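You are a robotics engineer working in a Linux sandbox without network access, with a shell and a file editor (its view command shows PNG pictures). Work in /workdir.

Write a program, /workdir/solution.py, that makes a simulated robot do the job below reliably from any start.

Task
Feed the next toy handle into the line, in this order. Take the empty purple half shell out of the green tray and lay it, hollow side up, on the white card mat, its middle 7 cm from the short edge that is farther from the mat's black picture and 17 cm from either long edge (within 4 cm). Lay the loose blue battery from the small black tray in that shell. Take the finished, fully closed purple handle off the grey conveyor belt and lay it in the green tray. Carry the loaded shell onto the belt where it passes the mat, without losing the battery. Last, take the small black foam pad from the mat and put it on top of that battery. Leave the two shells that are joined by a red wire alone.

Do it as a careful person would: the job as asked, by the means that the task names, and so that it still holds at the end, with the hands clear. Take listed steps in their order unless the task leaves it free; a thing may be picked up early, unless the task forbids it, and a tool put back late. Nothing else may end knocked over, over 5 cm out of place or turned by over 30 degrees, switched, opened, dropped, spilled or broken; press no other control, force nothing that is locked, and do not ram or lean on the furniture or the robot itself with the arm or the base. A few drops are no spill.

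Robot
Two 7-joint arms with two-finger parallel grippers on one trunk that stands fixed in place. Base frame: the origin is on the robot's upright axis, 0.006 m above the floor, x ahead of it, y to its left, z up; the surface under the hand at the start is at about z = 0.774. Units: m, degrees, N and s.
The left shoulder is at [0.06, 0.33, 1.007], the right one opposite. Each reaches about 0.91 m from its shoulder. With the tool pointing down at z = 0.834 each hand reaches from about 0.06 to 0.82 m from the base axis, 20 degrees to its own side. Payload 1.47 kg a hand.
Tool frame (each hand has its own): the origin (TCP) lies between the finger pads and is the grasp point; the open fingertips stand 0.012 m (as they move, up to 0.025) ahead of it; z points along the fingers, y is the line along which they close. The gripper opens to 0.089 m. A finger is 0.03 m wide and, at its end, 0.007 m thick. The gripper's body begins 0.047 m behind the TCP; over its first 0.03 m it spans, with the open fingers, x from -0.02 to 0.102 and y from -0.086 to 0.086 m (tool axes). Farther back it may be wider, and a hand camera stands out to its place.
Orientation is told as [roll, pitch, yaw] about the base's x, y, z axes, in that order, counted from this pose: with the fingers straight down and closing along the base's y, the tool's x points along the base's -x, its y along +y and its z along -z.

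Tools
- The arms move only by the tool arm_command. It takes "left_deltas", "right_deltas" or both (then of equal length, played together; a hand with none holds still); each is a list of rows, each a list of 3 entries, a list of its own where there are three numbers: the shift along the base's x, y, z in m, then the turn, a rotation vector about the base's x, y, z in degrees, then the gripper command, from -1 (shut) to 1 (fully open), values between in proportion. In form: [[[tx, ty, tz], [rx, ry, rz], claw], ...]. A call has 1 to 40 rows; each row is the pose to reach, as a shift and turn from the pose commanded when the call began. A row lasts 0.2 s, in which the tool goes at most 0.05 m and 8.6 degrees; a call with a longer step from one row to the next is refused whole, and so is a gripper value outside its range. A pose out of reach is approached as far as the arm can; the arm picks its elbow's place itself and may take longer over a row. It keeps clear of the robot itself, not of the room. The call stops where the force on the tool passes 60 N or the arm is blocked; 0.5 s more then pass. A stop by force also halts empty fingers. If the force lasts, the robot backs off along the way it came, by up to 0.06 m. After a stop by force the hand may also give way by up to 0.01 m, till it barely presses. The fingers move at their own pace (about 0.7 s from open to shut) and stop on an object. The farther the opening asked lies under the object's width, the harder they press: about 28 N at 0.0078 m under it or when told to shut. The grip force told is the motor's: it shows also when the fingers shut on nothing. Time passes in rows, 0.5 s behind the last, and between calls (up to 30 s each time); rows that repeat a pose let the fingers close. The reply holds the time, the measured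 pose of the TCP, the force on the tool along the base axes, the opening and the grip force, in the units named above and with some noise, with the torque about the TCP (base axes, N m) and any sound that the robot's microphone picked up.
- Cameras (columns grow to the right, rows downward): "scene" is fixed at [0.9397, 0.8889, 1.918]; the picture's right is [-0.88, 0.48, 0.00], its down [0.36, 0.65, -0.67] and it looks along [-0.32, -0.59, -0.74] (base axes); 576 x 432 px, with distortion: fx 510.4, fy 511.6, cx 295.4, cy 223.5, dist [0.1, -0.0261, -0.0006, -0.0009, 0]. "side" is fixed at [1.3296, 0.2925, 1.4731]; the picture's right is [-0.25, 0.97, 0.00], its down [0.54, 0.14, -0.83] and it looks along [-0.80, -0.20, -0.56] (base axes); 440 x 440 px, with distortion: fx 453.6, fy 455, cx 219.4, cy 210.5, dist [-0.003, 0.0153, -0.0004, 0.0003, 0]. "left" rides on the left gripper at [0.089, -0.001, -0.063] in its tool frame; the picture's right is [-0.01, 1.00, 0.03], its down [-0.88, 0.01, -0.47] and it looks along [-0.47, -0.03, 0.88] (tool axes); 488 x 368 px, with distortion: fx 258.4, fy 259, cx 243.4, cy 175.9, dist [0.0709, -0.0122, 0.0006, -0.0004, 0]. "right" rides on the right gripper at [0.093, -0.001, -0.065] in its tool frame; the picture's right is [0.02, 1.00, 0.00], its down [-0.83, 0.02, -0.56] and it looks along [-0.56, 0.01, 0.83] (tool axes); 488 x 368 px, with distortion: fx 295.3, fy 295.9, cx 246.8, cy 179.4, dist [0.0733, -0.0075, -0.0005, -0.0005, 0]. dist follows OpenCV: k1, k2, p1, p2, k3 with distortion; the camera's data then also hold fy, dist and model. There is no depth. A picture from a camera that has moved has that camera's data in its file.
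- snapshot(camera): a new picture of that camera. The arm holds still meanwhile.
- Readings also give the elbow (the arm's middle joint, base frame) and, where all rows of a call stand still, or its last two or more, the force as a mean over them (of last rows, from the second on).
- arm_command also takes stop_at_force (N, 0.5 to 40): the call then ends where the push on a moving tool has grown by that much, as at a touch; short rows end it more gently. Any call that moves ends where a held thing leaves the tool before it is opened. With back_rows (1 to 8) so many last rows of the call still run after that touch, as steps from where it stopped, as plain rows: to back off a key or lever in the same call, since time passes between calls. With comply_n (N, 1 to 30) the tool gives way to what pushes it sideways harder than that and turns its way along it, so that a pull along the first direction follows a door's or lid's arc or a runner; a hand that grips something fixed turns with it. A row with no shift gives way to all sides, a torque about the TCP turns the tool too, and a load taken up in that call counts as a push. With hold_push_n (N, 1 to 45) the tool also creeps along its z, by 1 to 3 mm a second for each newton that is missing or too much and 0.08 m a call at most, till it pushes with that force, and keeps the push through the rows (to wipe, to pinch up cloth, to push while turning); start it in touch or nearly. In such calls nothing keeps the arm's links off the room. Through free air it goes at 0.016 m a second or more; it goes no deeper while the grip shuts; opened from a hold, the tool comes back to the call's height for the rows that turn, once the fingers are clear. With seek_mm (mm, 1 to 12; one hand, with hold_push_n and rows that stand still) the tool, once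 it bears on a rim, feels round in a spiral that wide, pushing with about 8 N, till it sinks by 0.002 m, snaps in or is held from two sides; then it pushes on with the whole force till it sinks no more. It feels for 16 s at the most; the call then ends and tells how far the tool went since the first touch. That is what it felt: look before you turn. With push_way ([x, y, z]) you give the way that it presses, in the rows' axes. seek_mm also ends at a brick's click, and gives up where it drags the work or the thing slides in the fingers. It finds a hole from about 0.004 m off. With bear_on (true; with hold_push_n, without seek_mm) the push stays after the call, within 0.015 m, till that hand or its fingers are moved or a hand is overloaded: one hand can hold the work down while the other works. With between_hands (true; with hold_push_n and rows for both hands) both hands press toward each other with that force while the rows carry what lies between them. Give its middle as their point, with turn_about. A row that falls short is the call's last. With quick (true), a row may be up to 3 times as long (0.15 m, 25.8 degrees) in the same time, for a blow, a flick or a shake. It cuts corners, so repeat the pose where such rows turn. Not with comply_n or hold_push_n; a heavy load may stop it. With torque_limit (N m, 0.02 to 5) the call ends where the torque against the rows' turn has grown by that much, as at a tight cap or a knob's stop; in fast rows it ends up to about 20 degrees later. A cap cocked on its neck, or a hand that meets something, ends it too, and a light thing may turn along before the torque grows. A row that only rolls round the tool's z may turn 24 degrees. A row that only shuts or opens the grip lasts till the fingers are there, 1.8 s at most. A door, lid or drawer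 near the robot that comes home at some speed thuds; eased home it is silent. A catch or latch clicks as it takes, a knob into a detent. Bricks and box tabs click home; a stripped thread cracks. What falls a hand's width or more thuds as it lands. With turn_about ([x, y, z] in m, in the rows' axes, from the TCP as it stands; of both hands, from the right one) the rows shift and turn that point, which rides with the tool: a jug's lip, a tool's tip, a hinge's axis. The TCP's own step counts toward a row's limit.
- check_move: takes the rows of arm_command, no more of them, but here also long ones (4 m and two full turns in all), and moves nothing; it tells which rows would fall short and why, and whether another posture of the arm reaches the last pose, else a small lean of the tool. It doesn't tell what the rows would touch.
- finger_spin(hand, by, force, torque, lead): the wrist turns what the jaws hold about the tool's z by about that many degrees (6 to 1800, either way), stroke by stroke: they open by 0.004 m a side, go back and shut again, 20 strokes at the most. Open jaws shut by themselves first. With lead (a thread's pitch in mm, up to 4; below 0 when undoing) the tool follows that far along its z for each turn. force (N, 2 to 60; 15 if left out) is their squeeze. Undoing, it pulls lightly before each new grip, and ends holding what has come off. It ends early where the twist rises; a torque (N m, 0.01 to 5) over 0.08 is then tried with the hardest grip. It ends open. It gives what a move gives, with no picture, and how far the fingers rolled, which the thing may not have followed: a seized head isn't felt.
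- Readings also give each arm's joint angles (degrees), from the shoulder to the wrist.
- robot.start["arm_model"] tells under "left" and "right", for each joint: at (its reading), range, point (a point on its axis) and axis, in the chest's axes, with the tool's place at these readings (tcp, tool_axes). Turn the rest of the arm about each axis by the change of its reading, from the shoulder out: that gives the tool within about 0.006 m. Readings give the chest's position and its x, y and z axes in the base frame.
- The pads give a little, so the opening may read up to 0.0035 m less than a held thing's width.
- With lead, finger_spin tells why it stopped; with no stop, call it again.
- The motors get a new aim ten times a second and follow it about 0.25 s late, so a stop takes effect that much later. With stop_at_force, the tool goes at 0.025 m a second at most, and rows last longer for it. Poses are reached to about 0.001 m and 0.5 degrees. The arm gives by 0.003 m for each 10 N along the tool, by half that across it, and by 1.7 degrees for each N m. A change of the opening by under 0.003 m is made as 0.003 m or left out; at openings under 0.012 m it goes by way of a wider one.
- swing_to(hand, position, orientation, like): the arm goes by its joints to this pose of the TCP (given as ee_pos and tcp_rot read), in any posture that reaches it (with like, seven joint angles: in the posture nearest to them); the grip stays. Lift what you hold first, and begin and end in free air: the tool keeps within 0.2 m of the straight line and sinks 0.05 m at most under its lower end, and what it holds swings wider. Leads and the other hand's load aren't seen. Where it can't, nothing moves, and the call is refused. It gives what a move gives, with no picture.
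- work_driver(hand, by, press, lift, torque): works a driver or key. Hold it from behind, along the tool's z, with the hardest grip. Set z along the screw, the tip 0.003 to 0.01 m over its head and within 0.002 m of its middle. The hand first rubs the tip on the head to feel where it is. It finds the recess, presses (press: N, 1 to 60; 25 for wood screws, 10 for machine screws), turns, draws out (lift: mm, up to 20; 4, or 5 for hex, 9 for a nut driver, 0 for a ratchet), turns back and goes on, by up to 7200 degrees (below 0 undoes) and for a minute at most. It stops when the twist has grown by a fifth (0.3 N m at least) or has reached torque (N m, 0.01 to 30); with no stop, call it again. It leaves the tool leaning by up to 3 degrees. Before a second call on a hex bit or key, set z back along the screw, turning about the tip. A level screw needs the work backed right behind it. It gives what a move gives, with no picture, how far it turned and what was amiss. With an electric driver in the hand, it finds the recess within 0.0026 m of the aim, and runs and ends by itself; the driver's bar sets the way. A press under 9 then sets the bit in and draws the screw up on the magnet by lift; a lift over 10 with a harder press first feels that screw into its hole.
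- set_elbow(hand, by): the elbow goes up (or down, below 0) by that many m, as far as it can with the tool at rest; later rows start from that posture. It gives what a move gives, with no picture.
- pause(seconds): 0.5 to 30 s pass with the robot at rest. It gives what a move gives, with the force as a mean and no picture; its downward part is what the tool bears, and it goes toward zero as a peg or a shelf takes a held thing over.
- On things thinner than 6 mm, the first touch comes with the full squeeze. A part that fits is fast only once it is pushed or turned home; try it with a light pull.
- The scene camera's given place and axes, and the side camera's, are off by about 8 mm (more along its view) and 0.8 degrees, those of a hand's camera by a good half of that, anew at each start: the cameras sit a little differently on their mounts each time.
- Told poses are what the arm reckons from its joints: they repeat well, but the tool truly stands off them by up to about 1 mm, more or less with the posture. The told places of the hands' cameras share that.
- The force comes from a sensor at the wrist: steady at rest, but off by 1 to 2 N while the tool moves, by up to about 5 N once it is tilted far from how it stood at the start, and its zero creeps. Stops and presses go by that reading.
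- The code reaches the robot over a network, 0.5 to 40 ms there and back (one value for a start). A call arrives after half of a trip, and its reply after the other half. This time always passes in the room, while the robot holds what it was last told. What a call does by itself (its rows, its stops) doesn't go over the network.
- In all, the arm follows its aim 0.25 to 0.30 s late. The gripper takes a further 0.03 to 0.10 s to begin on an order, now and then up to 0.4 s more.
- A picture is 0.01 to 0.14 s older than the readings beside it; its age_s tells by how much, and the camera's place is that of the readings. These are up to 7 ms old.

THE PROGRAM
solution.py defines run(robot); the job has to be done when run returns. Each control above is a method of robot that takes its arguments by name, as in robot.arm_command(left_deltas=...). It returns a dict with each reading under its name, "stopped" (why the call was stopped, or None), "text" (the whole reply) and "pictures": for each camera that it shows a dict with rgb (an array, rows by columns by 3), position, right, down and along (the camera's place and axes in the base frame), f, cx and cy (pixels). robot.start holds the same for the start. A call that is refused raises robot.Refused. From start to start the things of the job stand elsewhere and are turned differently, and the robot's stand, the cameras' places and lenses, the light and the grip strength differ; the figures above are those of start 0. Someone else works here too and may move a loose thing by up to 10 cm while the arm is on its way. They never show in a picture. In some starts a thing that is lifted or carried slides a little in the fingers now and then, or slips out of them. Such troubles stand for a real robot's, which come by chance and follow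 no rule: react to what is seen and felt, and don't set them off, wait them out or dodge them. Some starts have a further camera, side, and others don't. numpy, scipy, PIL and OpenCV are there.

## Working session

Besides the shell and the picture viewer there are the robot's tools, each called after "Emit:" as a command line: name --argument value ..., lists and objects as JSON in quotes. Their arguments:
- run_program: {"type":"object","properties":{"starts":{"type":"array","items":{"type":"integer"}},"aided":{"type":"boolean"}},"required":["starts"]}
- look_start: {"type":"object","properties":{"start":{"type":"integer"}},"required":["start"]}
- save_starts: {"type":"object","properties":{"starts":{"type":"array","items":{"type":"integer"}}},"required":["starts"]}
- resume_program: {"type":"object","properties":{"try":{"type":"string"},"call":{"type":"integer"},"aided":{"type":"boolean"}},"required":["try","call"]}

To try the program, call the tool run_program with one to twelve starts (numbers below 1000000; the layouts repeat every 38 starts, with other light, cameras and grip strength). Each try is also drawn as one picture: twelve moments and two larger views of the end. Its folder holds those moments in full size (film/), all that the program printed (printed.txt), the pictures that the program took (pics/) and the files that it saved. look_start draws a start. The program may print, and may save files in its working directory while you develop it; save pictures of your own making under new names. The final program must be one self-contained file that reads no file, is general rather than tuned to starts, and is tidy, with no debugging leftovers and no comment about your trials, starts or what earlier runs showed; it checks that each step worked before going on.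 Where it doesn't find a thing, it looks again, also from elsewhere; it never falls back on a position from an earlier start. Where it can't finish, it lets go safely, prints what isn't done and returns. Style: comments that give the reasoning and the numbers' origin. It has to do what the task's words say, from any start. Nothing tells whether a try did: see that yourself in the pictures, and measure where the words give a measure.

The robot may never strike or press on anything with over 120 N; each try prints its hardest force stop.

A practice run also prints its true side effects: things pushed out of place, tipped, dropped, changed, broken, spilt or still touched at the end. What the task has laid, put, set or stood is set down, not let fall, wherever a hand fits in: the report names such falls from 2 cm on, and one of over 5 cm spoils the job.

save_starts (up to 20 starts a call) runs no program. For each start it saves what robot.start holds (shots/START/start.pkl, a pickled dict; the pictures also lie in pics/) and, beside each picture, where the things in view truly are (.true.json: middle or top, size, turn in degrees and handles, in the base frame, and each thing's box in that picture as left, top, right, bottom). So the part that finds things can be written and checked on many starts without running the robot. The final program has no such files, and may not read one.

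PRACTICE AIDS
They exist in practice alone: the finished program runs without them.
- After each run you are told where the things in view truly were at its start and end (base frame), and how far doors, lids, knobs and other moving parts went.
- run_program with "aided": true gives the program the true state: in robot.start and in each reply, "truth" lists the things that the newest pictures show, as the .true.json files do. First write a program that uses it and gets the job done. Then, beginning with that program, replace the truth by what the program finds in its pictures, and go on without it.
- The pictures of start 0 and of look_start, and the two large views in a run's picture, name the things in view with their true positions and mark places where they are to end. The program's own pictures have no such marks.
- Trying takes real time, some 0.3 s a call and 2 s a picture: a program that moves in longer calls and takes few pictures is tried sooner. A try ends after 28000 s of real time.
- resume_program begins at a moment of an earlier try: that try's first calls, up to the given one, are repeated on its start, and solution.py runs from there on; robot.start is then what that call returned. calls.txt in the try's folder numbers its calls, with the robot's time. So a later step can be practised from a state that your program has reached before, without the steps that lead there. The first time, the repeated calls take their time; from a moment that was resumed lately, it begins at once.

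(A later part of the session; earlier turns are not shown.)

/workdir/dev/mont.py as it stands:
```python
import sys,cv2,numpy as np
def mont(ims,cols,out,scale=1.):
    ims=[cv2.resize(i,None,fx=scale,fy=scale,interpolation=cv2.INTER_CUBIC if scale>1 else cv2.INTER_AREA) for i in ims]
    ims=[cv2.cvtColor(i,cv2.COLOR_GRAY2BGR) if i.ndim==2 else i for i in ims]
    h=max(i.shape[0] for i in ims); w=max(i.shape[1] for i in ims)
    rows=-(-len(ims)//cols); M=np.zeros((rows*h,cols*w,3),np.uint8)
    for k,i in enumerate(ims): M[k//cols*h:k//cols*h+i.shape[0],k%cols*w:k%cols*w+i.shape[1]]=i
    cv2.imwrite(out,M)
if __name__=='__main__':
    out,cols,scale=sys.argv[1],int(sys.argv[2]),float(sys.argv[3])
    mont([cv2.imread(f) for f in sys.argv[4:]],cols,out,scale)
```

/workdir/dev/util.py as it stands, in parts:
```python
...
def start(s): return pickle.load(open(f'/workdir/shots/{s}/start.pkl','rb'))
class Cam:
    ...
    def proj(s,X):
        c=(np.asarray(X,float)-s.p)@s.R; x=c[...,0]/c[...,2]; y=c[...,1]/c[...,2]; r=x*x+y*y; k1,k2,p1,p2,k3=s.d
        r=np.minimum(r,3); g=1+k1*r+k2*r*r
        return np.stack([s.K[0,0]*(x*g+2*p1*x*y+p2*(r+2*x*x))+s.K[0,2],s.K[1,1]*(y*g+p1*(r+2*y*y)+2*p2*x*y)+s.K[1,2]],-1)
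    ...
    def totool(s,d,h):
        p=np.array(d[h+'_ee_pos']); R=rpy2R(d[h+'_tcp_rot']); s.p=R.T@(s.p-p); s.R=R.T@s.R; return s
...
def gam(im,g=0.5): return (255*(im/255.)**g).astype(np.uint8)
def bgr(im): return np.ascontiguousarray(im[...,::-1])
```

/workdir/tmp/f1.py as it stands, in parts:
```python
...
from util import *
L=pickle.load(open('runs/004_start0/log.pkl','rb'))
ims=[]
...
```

View /workdir/tmp/a.png

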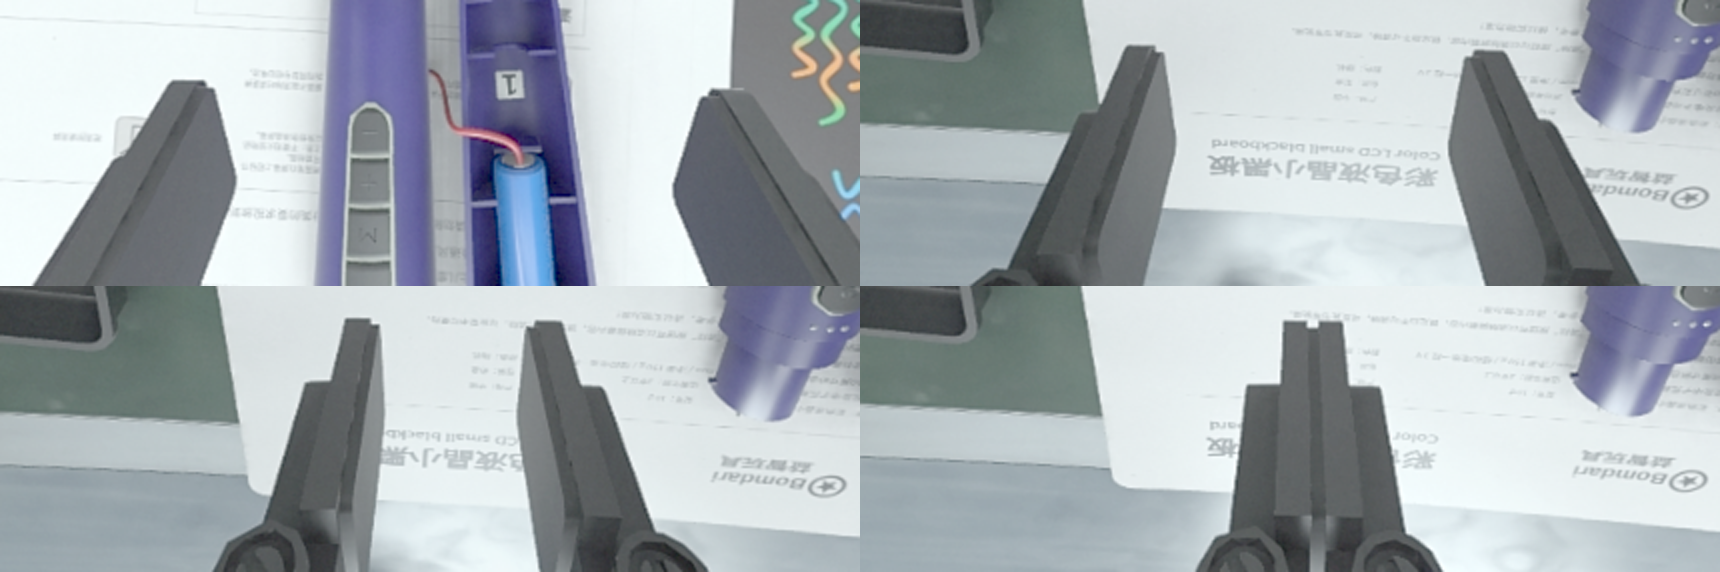

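```bash
cd /workdir; cat > dev/base1.py <<'E'
import numpy as np, pickle, time, os
from scipy.spatial.transform import Rotation
np.set_printoptions(precision=4,suppress=True,linewidth=200)
DOWN=np.diag([-1.,1,-1]); UP=np.array([0,0,1.])
LOG=open('log.txt','w')
def log(*a): print(*a,file=LOG,flush=True)
def turn(v): return Rotation.from_rotvec(v,degrees=True).as_matrix()
def heading(a): return np.array([np.cos(np.radians(a)),np.sin(np.radians(a)),0])
def attitude(yaw,lean=(0,0,0)): return turn(np.array(lean,float))@turn(yaw*UP)@DOWN
def split(R):
    ax=np.cross(-UP,R[:,2]); n=np.linalg.norm(ax)
    lean=ax/max(n,1e-9)*np.degrees(np.arctan2(n,-R[2,2]))
    F=turn(-lean)@R@DOWN
    return (np.degrees(np.arctan2(F[1,0],F[0,0]))+20)%360-20,lean
def tip(w): return 0.012+np.sqrt(0.055**2-(w/2-0.009)**2)-0.04204
class Rig:
    def __init__(s,robot):
        s.r=robot; s.last=robot.start; s.log=[]; s.T={}; s.upd(robot.start)
    def upd(s,d):
        for t in d.get('truth',[]): s.T[t['name']+('_top' if 'top' in t else '')]=t
    def save(s): pickle.dump(s.log,open('log.pkl','wb'))
    def show(s,*names):
        for n in names: log('   TRUE',n,{k:v for k,v in s.T[n].items() if k not in('name','size')})
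class Hand:
    def __init__(s,g,name):
        s.g=g; s.n=name; s.claw=2*g.last[name+'_width']/0.089-1; s.aim=(s.pos,s.rot)
    pos=property(lambda s:np.array(s.g.last[s.n+'_ee_pos']))
    rot=property(lambda s:Rotation.from_euler('xyz',s.g.last[s.n+'_tcp_rot'],degrees=True).as_matrix()@DOWN)
    width=property(lambda s:s.g.last[s.n+'_width'])
    def send(s,rows,**kw):
        L=s.g.last=s.g.r.arm_command(**{s.n+'_deltas':rows},**kw); s.g.upd(L); h=s.n
        log(h[0],'t',L['time'],s.pos,'err',np.round((s.pos-s.aim[0])*1e3,1),L[h+'_tcp_rot'],'w',L[h+'_width'],L[h+'_finger_force'],'F',L[h+'_wrist_force'],'q',np.round(L[h+'_joint angles']).astype(int),L['stopped'] or '',[ (k,v) for k,v in L.items() if not k.startswith(('left_','right_','chest','t','pictures','stopped'))])
        if L['stopped'] or np.linalg.norm(s.pos-s.aim[0])>0.004: s.aim=(s.pos,s.rot)
        return L
    def move(s,p,R=None,speed=0.22,**kw):
        p=np.array(p,float); p0,Ra=s.aim; R=Ra if R is None else R
        (y0,l0),(y1,l1)=split(Ra),split(R)
        n=int(max(1,np.ceil(np.linalg.norm(p-p0)/(speed*.2)),np.ceil((abs(y1-y0)+np.linalg.norm(l1-l0))/8)))
        P=[(p0+(p-p0)*t,attitude(y0+(y1-y0)*t,l0+(l1-l0)*t)) for t in np.arange(1,n+1)/n]
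        for i in range(0,n,20):
            p0,Ra=s.aim; ch=P[i:i+20]
            rows=[[list(q-p0),list(Rotation.from_matrix(Q@Ra.T).as_rotvec(degrees=True)),s.claw] for q,Q in ch]
            s.aim=ch[-1]
            L=s.send(rows+rows[-1:],**kw)
            if L['stopped']: break
        return L
    def by(s,d,**kw): return s.move(s.aim[0]+np.array(d),**kw)
    def grip(s,w):
        s.claw=min(1,2*w/0.089-1); return s.send([[[0,0,0],[0,0,0],s.claw]]*2)
    def snap(s,tag=''):
        d=s.g.r.snapshot(camera=s.n); s.g.upd(d); s.g.log.append((s.n,tag,{**s.g.last,**d})); log('snap',len(s.g.log)-1,tag)
SH,BA,HA,PA='spare back shell','spare battery','finished handle number eleven','foam pad'
def near(y,c=180): return (y-c+90)%180-90+c
E
cat dev/base1.py > solution.py; cat >> solution.py <<'E'
def run(robot):
    g=Rig(robot); L,R=Hand(g,'left'),Hand(g,'right'); T=g.T
    try:
        mat=np.array(T['card mat_top']['top']); my=T['card mat_top']['yaw']; z=mat[2]; goal=mat+0.19*heading(my)
        L.move([0.35,0.55,1.05],attitude(180))
        R.move(goal+0.15*UP,attitude(180)); R.snap('cal')
        R.grip(0); R.snap('cal')
        R.move(goal+0.04*UP)
        for k in range(2):
            R.by(-0.03*UP,speed=0.01,stop_at_force=3); g.last=robot.pause(seconds=0.5); log(R.pos,g.last['right_wrist_force']); R.by(0.008*UP)
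        R.by(0.1*UP)
        c=np.array(T[SH]['centre']); a=T[SH]['yaw']+90; y=near(a)
        R.move(c+0.14*UP+0.02*heading(y)*-1,attitude(y)); R.snap('shell')
        bay=c+0.012*heading(a); bay[2]=z
        R.move(bay+0.07*UP); R.snap('shell')
        R.move(bay+0.028*UP,speed=0.02,stop_at_force=3); R.snap('shell'); g.show(SH)
        R.by(0.002*UP)
        side=heading(a+90); side*=np.sign(side@(np.array(T['shell tray_top']['top'])-c))
        R.by(side*0.045,speed=0.04); R.snap('shell'); g.show(SH)
        R.by(-side*0.005,speed=0.04)
        R.by(0.05*UP,speed=0.05); R.snap('shell'); g.show(SH)
        R.grip(0.06); R.snap('shell'); g.show(SH,'shell tray')
        c=np.array(T[SH]['centre']); a=T[SH]['yaw']+90; y=near(a); bay=c+0.005*heading(a); bay[2]=z
        R.move(bay+0.07*UP,attitude(y)); R.move(bay+0.029*UP,speed=0.05,stop_at_force=5); R.grip(0); g.show(SH); R.snap('held shell')
        R.by(0.07*UP); g.show(SH)
        R.move(goal+0.1*UP,attitude(near(my+90))); R.snap('held shell'); g.show(SH)
        R.move(goal+0.04*UP); R.move(goal+0.025*UP,speed=0.01,stop_at_force=3); g.show(SH)
        R.grip(0.06); g.show(SH); R.by(0.04*UP); R.snap('shell'); g.show(SH)
        R.by(0.08*UP); R.snap('shell'); g.show(SH)
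        c=np.array(T[BA]['centre']); y=near(T[BA]['yaw']+90)
        R.grip(0.026); R.move(c+0.14*UP,attitude(y)); R.snap('battery'); R.move(c+0.055*UP); R.snap('battery')
        R.move(c+(0.025-0.004)*UP,speed=0.03,stop_at_force=4); R.grip(0); R.snap('held battery'); g.show(BA)
        R.by(0.04*UP); R.snap('held battery'); g.show(BA)
        c=np.array(T[SH]['centre']); a=T[SH]['yaw']+90; y=near(a); bay=c+0.012*heading(a); bay[2]=z
        R.move(bay+0.06*UP,attitude(y)); R.snap('held battery'); g.show(BA,SH)
        R.move(bay+0.028*UP,speed=0.01,stop_at_force=3); R.snap('held battery'); g.show(BA,SH)
        R.by(0.001*UP); R.grip(0.018); R.snap('battery in'); g.show(BA,SH)
        R.by(0.04*UP,speed=0.03); R.grip(0.089); R.snap('battery in'); g.show(BA,SH)
        R.by(0.06*UP); R.snap('battery in')
        for yy,ln in ((y,[0,-30,0]),(y-90,[0,0,0]),(y-90,[-30,0,0]),(y+90,[0,0,0])):
            R.move(bay+0.09*UP,attitude(yy,ln)); R.snap('battery in')
        R.move([0.4,-0.2,1.05],attitude(180)); R.move([0.35,-0.55,1.05])
    finally: g.save()
E
```

```text
(no output)
```

Emit:
run_program --starts '[0]' --aided true

```text
start 0: the program crashed; ended at 9 s after 4 calls; force stops 0; side effects: none; picture: runs/005_start0/film.png
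truly, at the start (base frame, m): spare back shell middle [0.321, -0.379, 0.784], turned 101.0 degrees; card mat top [0.434, 0.244, 0.776], turned -93.0 degrees; spare battery middle [0.401, -0.065, 0.783], turned 76.0 degrees; finished handle number eleven middle [0.767, 0.064, 0.79], turned -61.0 degrees; shell tray top [0.324, -0.318, 0.776], turned 101.0 degrees; conveyor belt top [0.754, 0.171, 0.773], turned -95.0 degrees; foam pad middle [0.485, 0.333, 0.781]; start button middle [0.402, -0.457, 0.842], slid to -0.0 (shut 0.0, open 0.004); stop button middle [0.399, -0.497, 0.842], slid to -0.0 (shut 0.0, open 0.004); shell tray middle [0.324, -0.318, 0.797], turned 101.0 degrees; wire tool rest middle [0.44, -0.152, 0.801], turned -97.0 degrees; reset button middle [0.447, -0.536, 0.842], slid to -0.0 (shut 0.0, open 0.004); speed dial middle [0.394, -0.552, 0.847], turned to 0.0 degrees (shut -90.0, open 90.0); toy handle number one minus button middle [0.413, 0.169, 0.797], slid to -0.0 (shut 0.0, open 0.001); toy handle number one plus button middle [0.426, 0.169, 0.797], slid to -0.0 (shut 0.0, open 0.001); toy handle number one mode button middle [0.439, 0.169, 0.798], slid to -0.0 (shut 0.0, open 0.001)
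truly, at the end (base frame, m): spare back shell middle [0.321, -0.379, 0.784], turned 101.0 degrees; card mat top [0.434, 0.244, 0.776], turned -93.0 degrees; spare battery middle [0.401, -0.065, 0.783], turned 76.0 degrees; finished handle number eleven middle [0.767, 0.064, 0.79], turned -61.0 degrees; shell tray top [0.324, -0.318, 0.776], turned 101.0 degrees; conveyor belt top [0.754, 0.171, 0.773], turned -95.0 degrees; foam pad middle [0.485, 0.333, 0.781]; wire tool rest middle [0.44, -0.152, 0.801], turned -97.0 degrees; small parts tray middle [0.422, -0.071, 0.783], turned -98.0 degrees; crumpled wad of tape middle [0.328, 0.525, 0.827], turned -23.0 degrees; shell tray middle [0.324, -0.318, 0.797], turned 101.0 degrees; flat strip of tape middle [0.327, 0.497, 0.776], turned -110.0 degrees; crumpled wad of tape middle [0.305, -0.002, 0.777], turned -133.0 degrees; foam tray middle [0.475, 0.634, 0.8], turned -92.0 degrees; crumpled wad of tape middle [0.268, 0.004, 0.776], turned -20.0 degrees; round parts dish middle [0.482, 0.756, 0.832], turned -95.0 degrees
truly, parts that move: start button slides from 0 (shut) to 4 (open) mm: -0 at the start, -0 to -0 on the way, -0 at the end; stop button slides from 0 (shut) to 4 (open) mm: -0 at the start, -0 to -0 on the way, -0 at the end; reset button slides from 0 (shut) to 4 (open) mm: -0 at the start, -0 to -0 on the way, -0 at the end; speed dial turns from -90 (shut) to 90 (open) degrees: 0 at the start, 0 to 0 on the way, 0 at the end; toy handle number one minus button slides from 0 (shut) to 1 (open) mm: -0 at the start, -0 to -0 on the way, -0 at the end; toy handle number one plus button slides from 0 (shut) to 1 (open) mm: -0 at the start, -0 to -0 on the way, -0 at the end; toy handle number one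 mode button slides from 0 (shut) to 1 (open) mm: -0 at the start, -0 to -0 on the way, -0 at the end
Traceback (most recent call last):
  File "solution.py", line 59, in run
    R.move(goal+0.15*UP,attitude(180)); R.snap('cal')
    ~~~~~~^^^^^^^^^^^^^^^^^^^^^^^^^^^^
  File "solution.py", line 44, in move
    L=s.send(rows+rows[-1:],**kw)
  File "solution.py", line 31, in send
    L=s.g.last=s.g.r.arm_command(**{s.n+'_deltas':rows},**kw); s.g.upd(L); h=s.n
               ~~~~~~~~~~~~~~~~~^^^^^^^^^^^^^^^^^^^^^^^^^^^^^
Refused: row 1 steps farther than a row can; nothing moved
```

```bash
cd /workdir; d=$(ls -d runs/* | tail -1); cat $d/log.txt | sed 's/  */ /g; s/\[\]//' | cut -c1-230
```

```text
l t 4.8 [0.3524 0.496 1.0571] err [0. 0.5 0.2] [-0.1, 0.1, 156.5] w 0.0888 0.1 F [0.1, -0.1, 0.1] q [ -6 -30 -18 128 -9 80 -44] [("left joints allow a turn about the tool's z of", [200.0, -300.0])]
l t 6.1 [0.3498 0.5502 1.0502] err [-0.2 0.2 0.2] [0.1, -0.1, 179.9] w 0.0888 0.0 F [0.2, -0.2, -0.2] q [-12 -24 -20 125 -8 78 -30] [("left joints allow a turn about the tool's z of", [210.0, -220.0])]
r t 8.6 [ 0.4559 -0.1618 0.9765] err [ 24.7 -167.1 38.9] [0.2, -0.3, 76.2] w 0.0888 0.1 F [-0.5, -0.1, 0.1] q [ 152 -108 -41 116 -87 141 -175] [('right hand out of reach, approached as far as the arm can', 'row 10 (row 10: joint 7
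```

```bash
cd /workdir; python3 - <<'E'
for f in ('solution.py','dev/base1.py'):
    s=open(f).read()
    s=s.replace("def split(R):","def split(R,sg):").replace("return (np.degrees(np.arctan2(F[1,0],F[0,0]))+20)%360-20,lean","return sg*((sg*np.degrees(np.arctan2(F[1,0],F[0,0]))+20)%360-20),lean")
    s=s.replace("split(Ra),split(R)","split(Ra,s.sg),split(R,s.sg)").replace("s.g=g; s.n=name;","s.g=g; s.n=name; s.sg=1 if name=='left' else -1;")
    s=s.replace("('left_','right_','chest'","('left_','right_','left joints','right joints','chest'")
    s=s.replace("R.move(goal+0.15*UP,attitude(180)); R.snap('cal')","R.move(R.pos,attitude(180)); R.move(goal+0.15*UP,attitude(180)); R.snap('cal')")
    open(f,'w').write(s)
E
cat > dev/lg <<'E'
#!/bin/bash
cd /workdir; d=$(ls -d runs/* | sort -V | tail -1); cat $d/log.txt | sed "s/  */ /g; s/\[\]//; s/'//g; s/, /,/g; s/\[ /[/g; s/ \]/]/g" | sed 's/ q \[[^]]*\]//' | cut -c1-200
E
chmod +x dev/lg
```

```text
(no output)
```

Emit:
run_program --starts '[0]' --aided true

```text
start 0: the program ran to its end; ended at 101 s after 77 calls; force stops 0; side effects: shell is still touched; picture: runs/006_start0/film.png
truly, at the start (base frame, m): spare back shell middle [0.321, -0.379, 0.784], turned 101.0 degrees; card mat top [0.434, 0.244, 0.776], turned -93.0 degrees; spare battery middle [0.401, -0.065, 0.783], turned 76.0 degrees; finished handle number eleven middle [0.767, 0.064, 0.79], turned -61.0 degrees; shell tray top [0.324, -0.318, 0.776], turned 101.0 degrees; conveyor belt top [0.754, 0.171, 0.773], turned -95.0 degrees; foam pad middle [0.485, 0.333, 0.781]; start button middle [0.402, -0.457, 0.842], slid to -0.0 (shut 0.0, open 0.004); stop button middle [0.399, -0.497, 0.842], slid to -0.0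 (shut 0.0, open 0.004); shell tray middle [0.324, -0.318, 0.797], turned 101.0 degrees; wire tool rest middle [0.44, -0.152, 0.801], turned -97.0 degrees; reset button middle [0.447, -0.536, 0.842], slid to -0.0 (shut 0.0, open 0.004); speed dial middle [0.394, -0.552, 0.847], turned to 0.0 degrees (shut -90.0, open 90.0); toy handle number one minus button middle [0.413, 0.169, 0.797], slid to -0.0 (shut 0.0, open 0.001); toy handle number one plus button middle [0.426, 0.169, 0.797], slid to -0.0 (shut 0.0, open 0.001); toy handle number one mode button middle [0.439, 0.169, 0.798], slid to -0.0 (shut 0.0, open 0.001)
truly, at the end (base frame, m): spare back shell middle [0.362, -0.55, 1.028], turned 91.0 degrees; card mat top [0.434, 0.244, 0.776], turned -93.0 degrees; spare battery middle [0.401, -0.064, 0.783], turned 77.0 degrees; finished handle number eleven middle [0.767, 0.064, 0.79], turned -61.0 degrees; shell tray top [0.324, -0.318, 0.776], turned 101.0 degrees; conveyor belt top [0.754, 0.171, 0.773], turned -95.0 degrees; foam pad middle [0.485, 0.333, 0.781]; speed dial middle [0.394, -0.552, 0.847], turned to 0.0 degrees (shut -90.0, open 90.0); direction switch middle [0.39, -0.601, 0.847], turned to -30.0 degrees (shut -30.0, open 30.0); stop button middle [0.399, -0.497, 0.842], slid to -0.0 (shut 0.0, open 0.004); crumpled wad of tape middle [0.328, 0.525, 0.827], turned -23.0 degrees; main switch middle [0.386, -0.651, 0.847], turned to 45.0 degrees (shut -45.0, open 45.0); reset button middle [0.447, -0.536, 0.842], slid to -0.0 (shut 0.0, open 0.004); emergency stop knob middle [0.437, -0.651, 0.857], slid to 0.0 (shut 0.0, open 0.008); start button middle [0.402, -0.457, 0.842], slid to -0.0 (shut 0.0, open 0.004); flat strip of tape middle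 [0.327, 0.497, 0.776], turned -110.0 degrees
truly, parts that move: start button slides from 0 (shut) to 4 (open) mm: -0 at the start, -0 to -0 on the way, -0 at the end; stop button slides from 0 (shut) to 4 (open) mm: -0 at the start, -0 to -0 on the way, -0 at the end; reset button slides from 0 (shut) to 4 (open) mm: -0 at the start, -0 to -0 on the way, -0 at the end; speed dial turns from -90 (shut) to 90 (open) degrees: 0 at the start, 0 to 0 on the way, 0 at the end; toy handle number one minus button slides from 0 (shut) to 1 (open) mm: -0 at the start, -0 to -0 on the way, -0 at the end; toy handle number one plus button slides from 0 (shut) to 1 (open) mm: -0 at the start, -0 to -0 on the way, -0 at the end; toy handle number one mode button slides from 0 (shut) to 1 (open) mm: -0 at the start, -0 to -0 on the way, -0 at the end; toy handle number one power button slides from 0 (shut) to 1 (open) mm: -0 at the start, -0 to -0 on the way, -0 at the end
```

```bash
/workdir/dev/lg
```

```text
l t 4.8 [0.3527 0.4956 1.0564] err [0.3 0.1 -0.5] [0.2,0.2,156.2] w 0.0888 0.1 F [0.0,0.0,0.1] 
l t 6.1 [0.3494 0.5503 1.0501] err [-0.6 0.3 0.1] [-0.1,0.4,-179.9] w 0.0888 0.0 F [0.1,-0.2,-0.2] 
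r t 10.8 [0.4796 -0.3209 1.0147] err [0.4 0. 0.1] [-0.2,-0.2,-156.4] w 0.0888 0.0 F [-0.1,0.1,0.0] 
r t 12.2 [0.4794 -0.3209 1.0147] err [0.2 0. 0.1] [-0.2,-0.1,-179.9] w 0.0888 0.1 F [-0.3,0.1,-0.1] 
r t 14.7 [0.4237 0.0547 0.9257] err [-0.4 0.4 -0.3] [-0.1,-0.1,-179.9] w 0.0888 0.0 F [0.1,0.1,0.5] 
snap 0 cal
r t 16.3 [0.4242 0.0542 0.9255] err [0.1 -0.1 -0.5] [-0.1,0.0,-179.9] w 0.0 22.7 F [-0.3,0.2,0.0] 
snap 1 cal
r t 17.6 [0.4246 0.0544 0.8161] err [0.5 0.1 0.1] [0.0,-0.1,-179.9] w 0.0 22.9 F [-0.2,-0.1,0.0] 
r t 20.3 [0.4239 0.0543 0.7998] err [-0.2 0. 13.8] [-0.1,0.0,-179.9] w 0.0 22.3 F [0.1,0.1,0.4] stopped in row 11 (right hand): the force on the tool changed by as much as was asked; the commanded pos
[0.4239 0.0542 0.7998] [-0.2,0.0,0.3]
r t 22.2 [0.4237 0.0541 0.8079] err [-0.2 -0.2 0.1] [-0.1,0.0,-179.9] w 0.0 22.8 F [-0.1,0.2,0.1] 
r t 24.1 [0.424 0.0542 0.7998] err [0.1 -0.1 22.] [-0.1,-0.1,-179.9] w 0.0 22.1 F [0.1,0.2,0.6] stopped in row 7 (right hand): the force on the tool changed by as much as was asked; the commanded pose
[0.424 0.0542 0.7998] [0.2,0.1,0.6]
r t 26.0 [0.4238 0.0542 0.8077] err [-0.2 0. -0.1] [-0.1,0.0,-179.9] w 0.0 23.0 F [-0.2,0.1,-0.1] 
r t 27.4 [0.4244 0.0539 0.9081] err [0.4 -0.3 0.3] [-0.1,0.0,-180.0] w 0.0 22.8 F [-0.1,0.1,-0.2] 
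r t 30.1 [0.3398 -0.3748 0.9237] err [-0.8 0.4 -0.3] [0.1,0.0,-169.2] w 0.0 22.8 F [-0.1,0.1,0.2] 
snap 2 shell
r t 31.2 [0.3083 -0.3808 0.8459] err [-0.9 0.5 -0.1] [0.0,0.0,-169.2] w 0.0 22.5 F [-0.2,0.0,0.0] 
snap 3 shell
r t 34.2 [0.3094 -0.3809 0.8039] err [0.2 0.4 -0.1] [0.0,0.0,-169.2] w 0.0 22.5 F [-0.1,-0.2,0.3] 
snap 4 shell
 TRUE spare back shell {centre: [0.321,-0.379,0.784],yaw: 101.0,tilt: 2,foot_top_z: [0.77,0.797]}
r t 35.1 [0.3097 -0.3809 0.8062] err [0.5 0.4 0.2] [0.0,0.1,-169.2] w 0.0 22.5 F [0.0,-0.1,0.0] 
r t 37.1 [0.3 -0.3368 0.8063] err [-0.6 0.3 0.3] [0.0,0.1,-169.2] w 0.0 22.8 F [-0.1,-0.2,0.0] 
snap 5 shell
 TRUE spare back shell {centre: [0.312,-0.336,0.784],yaw: 103.0,tilt: 2,foot_top_z: [0.77,0.797]}
r t 38.0 [0.3016 -0.3418 0.8064] err [0. 0.2 0.4] [0.0,0.1,-169.2] w 0.0 22.3 F [-0.1,-0.1,0.2] 
r t 40.0 [0.3015 -0.342 0.8568] err [-0.1 0. 0.8] [0.0,0.1,-169.2] w 0.0 23.4 F [-0.1,-0.1,-0.1] 
snap 6 shell
 TRUE spare back shell {centre: [0.313,-0.338,0.784],yaw: 102.0,tilt: 2,foot_top_z: [0.77,0.797]}
r t 41.3 [0.3018 -0.342 0.8563] err [0.2 0. 0.3] [-0.1,0.1,-169.3] w 0.06 0.1 F [0.1,-0.2,-0.1] 
snap 7 shell
 TRUE spare back shell {centre: [0.313,-0.338,0.784],yaw: 102.0,tilt: 2,foot_top_z: [0.77,0.797]}
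 TRUE shell tray {centre: [0.324,-0.318,0.797],yaw: 101.0,tilt: 0,foot_top_z: [0.774,0.819]}
r t 42.3 [0.3078 -0.3393 0.8459] err [-0.3 -0.3 -0.1] [0.0,0.1,-168.3] w 0.06 0.0 F [-0.1,-0.3,0.5] 
r t 44.7 [0.3083 -0.3389 0.8048] err [0.2 0.1 -0.2] [0.0,0.1,-168.3] w 0.06 0.0 F [0.0,-0.1,0.0] 
r t 46.0 [0.3083 -0.3389 0.8049] err [0.2 0.1 -0.1] [-0.1,0.1,-168.3] w 0.0356 27.7 F [0.0,-0.1,0.1] 
 TRUE spare back shell {centre: [0.313,-0.338,0.784],yaw: 102.0,tilt: 3,foot_top_z: [0.77,0.797]}
snap 8 held shell
r t 47.1 [0.3078 -0.3392 0.8754] err [-0.3 -0.2 0.4] [-0.1,0.1,-168.3] w 0.0356 27.5 F [0.0,-0.2,-0.1] 
 TRUE spare back shell {centre: [0.312,-0.338,0.854],yaw: 102.0,tilt: 3,foot_top_z: [0.841,0.867]}
r t 49.9 [0.4243 0.0549 0.8759] err [0.2 0.6 -0.1] [0.2,-0.2,177.2] w 0.0356 27.5 F [0.0,-0.2,-0.2] 
snap 9 held shell
 TRUE spare back shell {centre: [0.429,0.055,0.855],yaw: 88.0,tilt: 3,foot_top_z: [0.841,0.869]}
r t 51.0 [0.4239 0.055 0.8153] err [-0.2 0.7 -0.7] [0.1,0.0,176.9] w 0.0356 27.7 F [0.1,0.1,-0.1] 
r t 53.2 [0.4238 0.0549 0.8044] err [-0.3 0.6 3.4] [0.1,-0.1,176.9] w 0.0356 27.8 F [-0.3,0.0,0.3] stopped in row 8 (right hand): the force on the tool changed by as much as was asked; the commanded p
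 TRUE spare back shell {centre: [0.428,0.055,0.783],yaw: 87.0,tilt: 3,foot_top_z: [0.77,0.797]}
r t 54.5 [0.4238 0.0549 0.8044] err [0. 0. 0.] [0.1,-0.1,176.9] w 0.0596 0.1 F [-0.3,0.0,0.1] 
 TRUE spare back shell {centre: [0.428,0.055,0.783],yaw: 87.0,tilt: 2,foot_top_z: [0.77,0.796]}
r t 55.5 [0.4239 0.0546 0.8444] err [0.1 -0.3 0.] [0.1,0.0,176.9] w 0.0596 0.1 F [-0.2,0.0,-0.1] 
snap 10 shell
 TRUE spare back shell {centre: [0.428,0.055,0.783],yaw: 87.0,tilt: 2,foot_top_z: [0.77,0.796]}
r t 56.6 [0.4236 0.0544 0.9251] err [-0.2 -0.5 0.7] [0.1,0.0,176.9] w 0.06 0.0 F [-0.2,-0.2,0.1] 
snap 11 shell
 TRUE spare back shell {centre: [0.428,0.055,0.783],yaw: 87.0,tilt: 2,foot_top_z: [0.77,0.796]}
r t 58.0 [0.4239 0.0545 0.9245] err [0.1 -0.4 0.1] [0.1,0.0,176.9] w 0.026 0.1 F [-0.1,0.0,0.1] 
r t 59.3 [0.4007 -0.0653 0.9224] err [-0.3 -0.3 -0.6] [0.0,0.1,166.2] w 0.0256 0.1 F [-0.1,-0.1,0.0] 
snap 12 battery
r t 60.5 [0.4013 -0.0657 0.838] err [0.3 -0.7 -0.] [0.1,0.1,166.3] w 0.0256 0.0 F [-0.1,-0.1,0.1] 
snap 13 battery
r t 62.6 [0.4018 -0.0646 0.8091] err [0.8 0.4 5.1] [0.0,0.1,166.3] w 0.0256 0.0 F [-0.2,-0.6,0.9] stopped in row 7 (right hand): the force on the tool changed by as much as was asked; the commanded po
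r t 63.7 [0.4019 -0.0641 0.8097] err [0.1 0.5 0.6] [0.0,0.1,166.3] w 0.0116 27.8 F [-0.5,0.0,1.9] 
snap 14 held battery
 TRUE spare battery {centre: [0.401,-0.064,0.783],yaw: 76.0,tilt: 0,foot_top_z: [0.776,0.79]}
r t 64.4 [0.4012 -0.0656 0.8487] err [-0.6 -1. -0.4] [0.0,0.1,166.3] w 0.0 22.3 F [0.2,-0.1,0.0] stopped in row 2 (right hand): the held thing left the tool; the commanded pose is now the measured one
snap 15 held battery
 TRUE spare battery {centre: [0.401,-0.064,0.783],yaw: 77.0,tilt: 0,foot_top_z: [0.776,0.79]}
r t 65.9 [0.4155 0.0559 0.8357] err [-0.5 0.3 -0.3] [0.1,0.0,176.9] w 0.0 22.7 F [-0.1,-0.1,0.0] 
snap 16 held battery
 TRUE spare battery {centre: [0.401,-0.064,0.783],yaw: 77.0,tilt: 0,foot_top_z: [0.776,0.79]}
 TRUE spare back shell {centre: [0.428,0.055,0.783],yaw: 87.0,tilt: 2,foot_top_z: [0.77,0.796]}
r t 70.1 [0.4166 0.0553 0.8032] err [0.6 -0.3 -0.8] [0.1,0.0,176.9] w 0.0 23.2 F [-0.1,-0.2,0.3] 
snap 17 held battery
 TRUE spare battery {centre: [0.401,-0.064,0.783],yaw: 77.0,tilt: 0,foot_top_z: [0.776,0.79]}
 TRUE spare back shell {centre: [0.428,0.055,0.783],yaw: 87.0,tilt: 2,foot_top_z: [0.77,0.796]}
r t 71.0 [0.4166 0.0554 0.8048] err [0.6 -0.2 -0.2] [0.1,0.0,176.9] w 0.0 23.2 F [-0.2,-0.1,0.3] 
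r t 72.4 [0.4166 0.0555 0.8052] err [0.6 -0.1 0.2] [0.1,0.0,176.9] w 0.018 0.0 F [-0.1,-0.1,1.6] 
snap 18 battery in
 TRUE spare battery {centre: [0.401,-0.064,0.783],yaw: 77.0,tilt: 0,foot_top_z: [0.776,0.79]}
 TRUE spare back shell {centre: [0.428,0.055,0.783],yaw: 87.0,tilt: 2,foot_top_z: [0.77,0.796]}
r t 74.5 [0.416 0.0555 0.845] err [-0. -0.1 -0.] [0.1,0.1,176.9] w 0.018 0.0 F [-0.1,0.0,-0.1] 
r t 80.2 [0.4161 0.0556 0.845] err [0.1 -0. -0.] [0.1,0.0,176.9] w 0.0216 0.0 F [0.0,0.0,-0.1] 
snap 19 battery in
 TRUE spare battery {centre: [0.401,-0.064,0.783],yaw: 77.0,tilt: 0,foot_top_z: [0.776,0.79]}
 TRUE spare back shell {centre: [0.428,0.055,0.823],yaw: 87.0,tilt: 2,foot_top_z: [0.81,0.836]}
r t 81.4 [0.4162 0.0552 0.9049] err [0.2 -0.4 -0.1] [-0.1,0.1,176.9] w 0.0216 0.0 F [-0.1,-0.2,-0.1] 
snap 20 battery in
r t 83.0 [0.4158 0.0559 0.8662] err [-0.2 0.3 0.2] [-1.9,30.1,176.5] w 0.022 0.1 F [-0.4,-0.1,0.0] 
snap 21 battery in
r t 86.9 [0.4161 0.0551 0.8657] err [0.1 -0.5 -0.3] [0.1,0.0,86.7] w 0.0224 0.0 F [0.1,-0.4,0.2] 
snap 22 battery in
r t 88.5 [0.415 0.0561 0.8658] err [-1. 0.5 -0.2] [-1.7,29.9,86.4] w 0.0224 0.2 F [-0.3,0.3,0.0] 
snap 23 battery in
r t 93.2 [0.4159 0.0558 0.8657] err [-0.1 0.2 -0.3] [6.0,-5.0,-139.8] w 0.0232 0.0 F [-0.2,-0.1,0.2] 
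r t 95.4 [0.4162 0.0557 0.8661] err [0.2 0.1 0.1] [0.0,0.0,-93.0] w 0.0232 0.0 F [-0.3,-0.3,0.2] 
snap 24 battery in
r t 98.3 [0.3999 -0.2003 1.0498] err [-0.1 -0.3 -0.2] [-0.1,0.1,179.8] w 0.0236 0.1 F [0.0,0.1,-0.3] 
r t 100.8 [0.3498 -0.5504 1.0496] err [-0.2 -0.4 -0.4] [-0.1,-0.2,-180.0] w 0.024 0.1 F [-0.1,-0.1,0.0] 
```

```bash
cd /workdir; cat > dev/sh.py <<'E'
import sys; sys.path.insert(0,'dev')
from util import *
d=sorted(glob.glob(f'runs/{int(sys.argv[1]):03d}_*'))[0]
L=pickle.load(open(d+'/log.pkl','rb')); ims=[]
for k in map(int,sys.argv[4:]):
    c,t,e=L[k]; im=bgr(gam(e['pictures'][c]['rgb'],0.7)); cv2.putText(im,f'{k} {t}',(5,15),0,0.5,(0,0,255),1); ims.append(im)
mont(ims,int(sys.argv[2]),'tmp/a.png',float(sys.argv[3]))
E
python3 dev/sh.py 6 3 1.1 2 7 9 11 13 14
```

```text
(no output)
```

View /workdir/tmp/a.png

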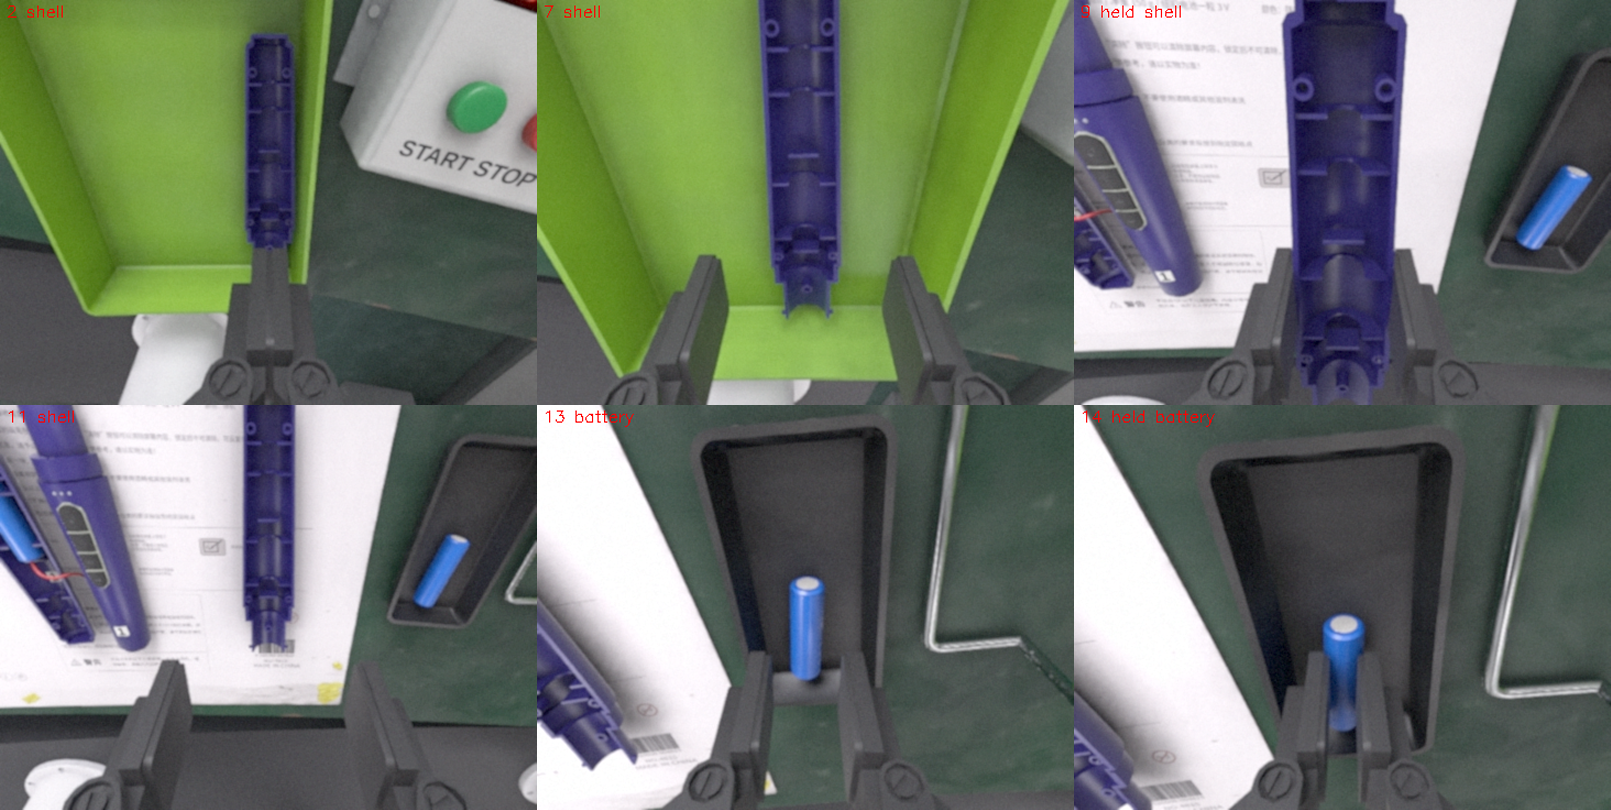

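```bash
cd /workdir; cat > dev/vis.py <<'E'
from util import *
from scipy import ndimage
from scipy.optimize import least_squares
import itertools
def tip(w): return 0.012+np.sqrt(0.055**2-(w/2-0.009)**2)-0.04204
def box(x,y,z): return np.array(list(itertools.product(x,y,z)),float)
def silhouette(C,parts,grow=0):
    m=np.zeros(C.rgb.shape[:2],np.uint8)
    for P in parts: cv2.fillConvexPoly(m,cv2.convexHull(np.round(C.proj(P)*16).astype(np.int32)),1,shift=4)
    return cv2.dilate(m,np.ones((2*grow+1,)*2,np.uint8))
def outline(C,parts,blocked=None,gap=3):
    I,J,T,N=[],[],[],[]; off=0
    for P in parts:
        uv=C.proj(P); h=cv2.convexHull(uv.astype(np.float32),returnPoints=False)[:,0]
        for i,j in zip(h,np.roll(h,-1)):
            e=uv[j]-uv[i]; l=np.hypot(*e); n=int(min(l/gap+.6,150))
            I+=[i+off]*n; J+=[j+off]*n; T+=list((np.arange(n)+.5)/max(n,1)); N+=[[e[1]/l,-e[0]/l]]*n if n else []
        off+=len(P)
    I,J,T,N=map(np.array,(I,J,T,N)); T=T[:,None]; V=np.vstack(parts); uv=C.proj(V[I]*(1-T)+V[J]*T)
    m=silhouette(C,parts); 
    if blocked is not None: m|=blocked
    m[:4]=m[-4:]=1; m[:,:4]=m[:,-4:]=1
    ok=ndimage.map_coordinates(m,(uv+2*N).T[::-1],order=0,cval=1)==0
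    return I[ok],J[ok],T[ok],N[ok],uv[ok]
def edges(img,score,uv,N,L):
    t=np.arange(-L-3,L+3.1,.5); P=(uv[:,None]+t[None,:,None]*N[:,None]).astype(np.float32)
    c=cv2.remap(img,P,None,cv2.INTER_LINEAR,borderMode=cv2.BORDER_REPLICATE); s=cv2.remap(score,P,None,cv2.INTER_LINEAR,borderMode=cv2.BORDER_REPLICATE)
    e=np.linalg.norm(c[:,7:-3]-c[:,3:-7],axis=2); g=np.clip(s[:,:-10]-s[:,10:],0,.5)*2
    k=np.argmax((e*g)[:,1:-1],1)+1; r=np.arange(len(k)); a,b,d=e[r,k-1],e[r,k],e[r,k+1]
    off=t[5:-5][k]+.5*np.clip(.5*(d-a)/np.maximum(2*b-a-d,1e-6),-1,1)
    return uv+off[:,None]*N,g[r,k]
def fingers(w,q):
    px,pz,py,x1,y1,x2,y2,z2=q; t=tip(w); out=[]
    for s in(-1,1):
        out+=[box((-px,px),(s*w/2,s*(w/2+py)),(t-0.045,t-pz)),box((-x1,x1),(s*(w/2+py),s*(w/2+y1)),(t-0.045,t)),box((-x2,x2),(s*(w/2+py),s*(w/2+y2)),(t-0.045,t-z2))]
    return out
import copy
def moved(C,c):
    D=copy.copy(C); D.p=C.p+c[:3]*1e-3; D.R=Rot.from_rotvec(c[3:],degrees=True).as_matrix()@C.R; return D
def prep(C):
    C.img=cv2.GaussianBlur(C.rgb.astype(np.float32),(0,0),.7); C.dark=-np.log(C.img.mean(2)+10); return C
def fobs(C,w,q,c,L):
    D=moved(C,c); parts=fingers(w,q); I,J,T,N,uv=outline(D,parts); V=np.vstack(parts); ok=(V[I]*(1-T)+V[J]*T)[:,2]>tip(w)-0.034
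    I,J,T,N,uv=I[ok],J[ok],T[ok],N[ok],uv[ok]; e,g=edges(C.img,C.dark,uv,N,L); return I,J,T,N,e,g
def fres(C,w,q,c,o):
    I,J,T,N,e,g=o; V=np.vstack(fingers(w,q)); return ((moved(C,c).proj(V[I]*(1-T)+V[J]*T)-e)*N).sum(1)*g
PRI=np.array([4,4,4,.45,.45,.45])
def calib(Cs,q,pw=2):
    c=np.zeros(6)
    for L in(24,16,8,4,2,2):
        O=[fobs(C,w,q,c,L) for C,w in Cs]
        c=least_squares(lambda c:np.concatenate([fres(C,w,q,c,o) for (C,w),o in zip(Cs,O)]+[c/PRI*pw*L/2]),c,loss='soft_l1',f_scale=L/6).x
    return c,O
E
cat > tmp/f2.py <<'E'
import sys; sys.path.insert(0,'dev')
from vis import *
G=[]
L=pickle.load(open('runs/004_start0/log.pkl','rb')); G.append([(prep(Cam(L[k][2]['pictures']['left']).totool(L[k][2],'left')),L[k][2]['left_width']) for k in(3,6,7,8,10)])
L=pickle.load(open('runs/006_start0/log.pkl','rb')); G.append([(prep(Cam(L[k][2]['pictures']['right']).totool(L[k][2],'right')),L[k][2]['right_width']) for k in(7,10)])
for s in range(1,24):
    d=start(s)
    for h in('left','right'): G.append([(prep(Cam(d['pictures'][h]).totool(d,h)),d[h+'_width'])])
q=np.array([14.5,.5,1.5,15,7,11,14,15])*1e-3
for it in range(3):
    R=[calib(g,q) for g in G]
    rms=[np.median(np.abs(np.concatenate([fres(C,w,q,c,o) for (C,w),o in zip(g,O)]))) for g,(c,O) in zip(G,R)]
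    good=[0,1]+[k for k in range(2,len(G)) if R[k][1][0][5].mean()>0.9 and rms[k]<1][:14]
    def f(x):
        qq=x[:8]*1e-3; out=[]
        for n,k in enumerate(good):
            c=x[8+6*n:14+6*n]; out+=[fres(C,w,qq,c,o) for (C,w),o in zip(G[k],R[k][1])]+[c/PRI*.5]
        return np.concatenate(out)
    x=least_squares(f,np.r_[q*1e3,np.concatenate([R[k][0] for k in good])],loss='soft_l1',f_scale=.4,max_nfev=12).x; q=x[:8]*1e-3
    print(q*1e3,np.median(rms),len(good))
R=[calib(g,q) for g in G]; cs=np.array([r[0] for r in R]); print(cs[:4],np.median(cs,0),cs.std(0))
ims=[]
for k,j in((0,0),(0,2),(1,1),(5,0)):
    C,w=G[k][j]; c=R[k][0]; im=cv2.resize(bgr(gam(C.rgb)),None,fx=2,fy=2,interpolation=cv2.INTER_CUBIC)
    for u in outline(moved(C,c),fingers(w,q))[4]: cv2.circle(im,tuple(np.round(u*2+.5).astype(int)),1,(0,0,255),-1)
    ims.append(im[400:,80:900])
mont(ims,2,'tmp/a.png')
E
time python3 tmp/f2.py
```

```text
[14.2021 -1.2781  0.6073 16.5246  6.5954  9.8549 13.2755 12.7725] 0.42519671200803955 8
[13.9919 -0.7843  0.7567 15.9782  7.0938  8.8358 13.4218 12.0455] 0.4275438912912247 16
[13.9936 -0.7103  0.767  15.968   7.136   8.7334 13.4836 11.0542] 0.14924160697683622 16
[[-0.6551 -3.7698  5.1144 -0.357   0.8089 -0.4141]
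 [ 1.6398 -0.0277  3.4194 -0.4066  0.5996  0.0719]
 [ 1.9924 -3.1703  0.5946 -0.0263  0.9374 -0.3269]
 [-1.8651  1.8475  5.3432 -0.0533 -0.0525  0.2344]] [ 0.0502 -0.521   1.304  -0.0662  0.0873 -0.0314] [3.2528 2.9663 5.2173 0.2583 0.265  0.2469]
real	0m14.717s
user	0m17.630s
sys	0m0.371s
```

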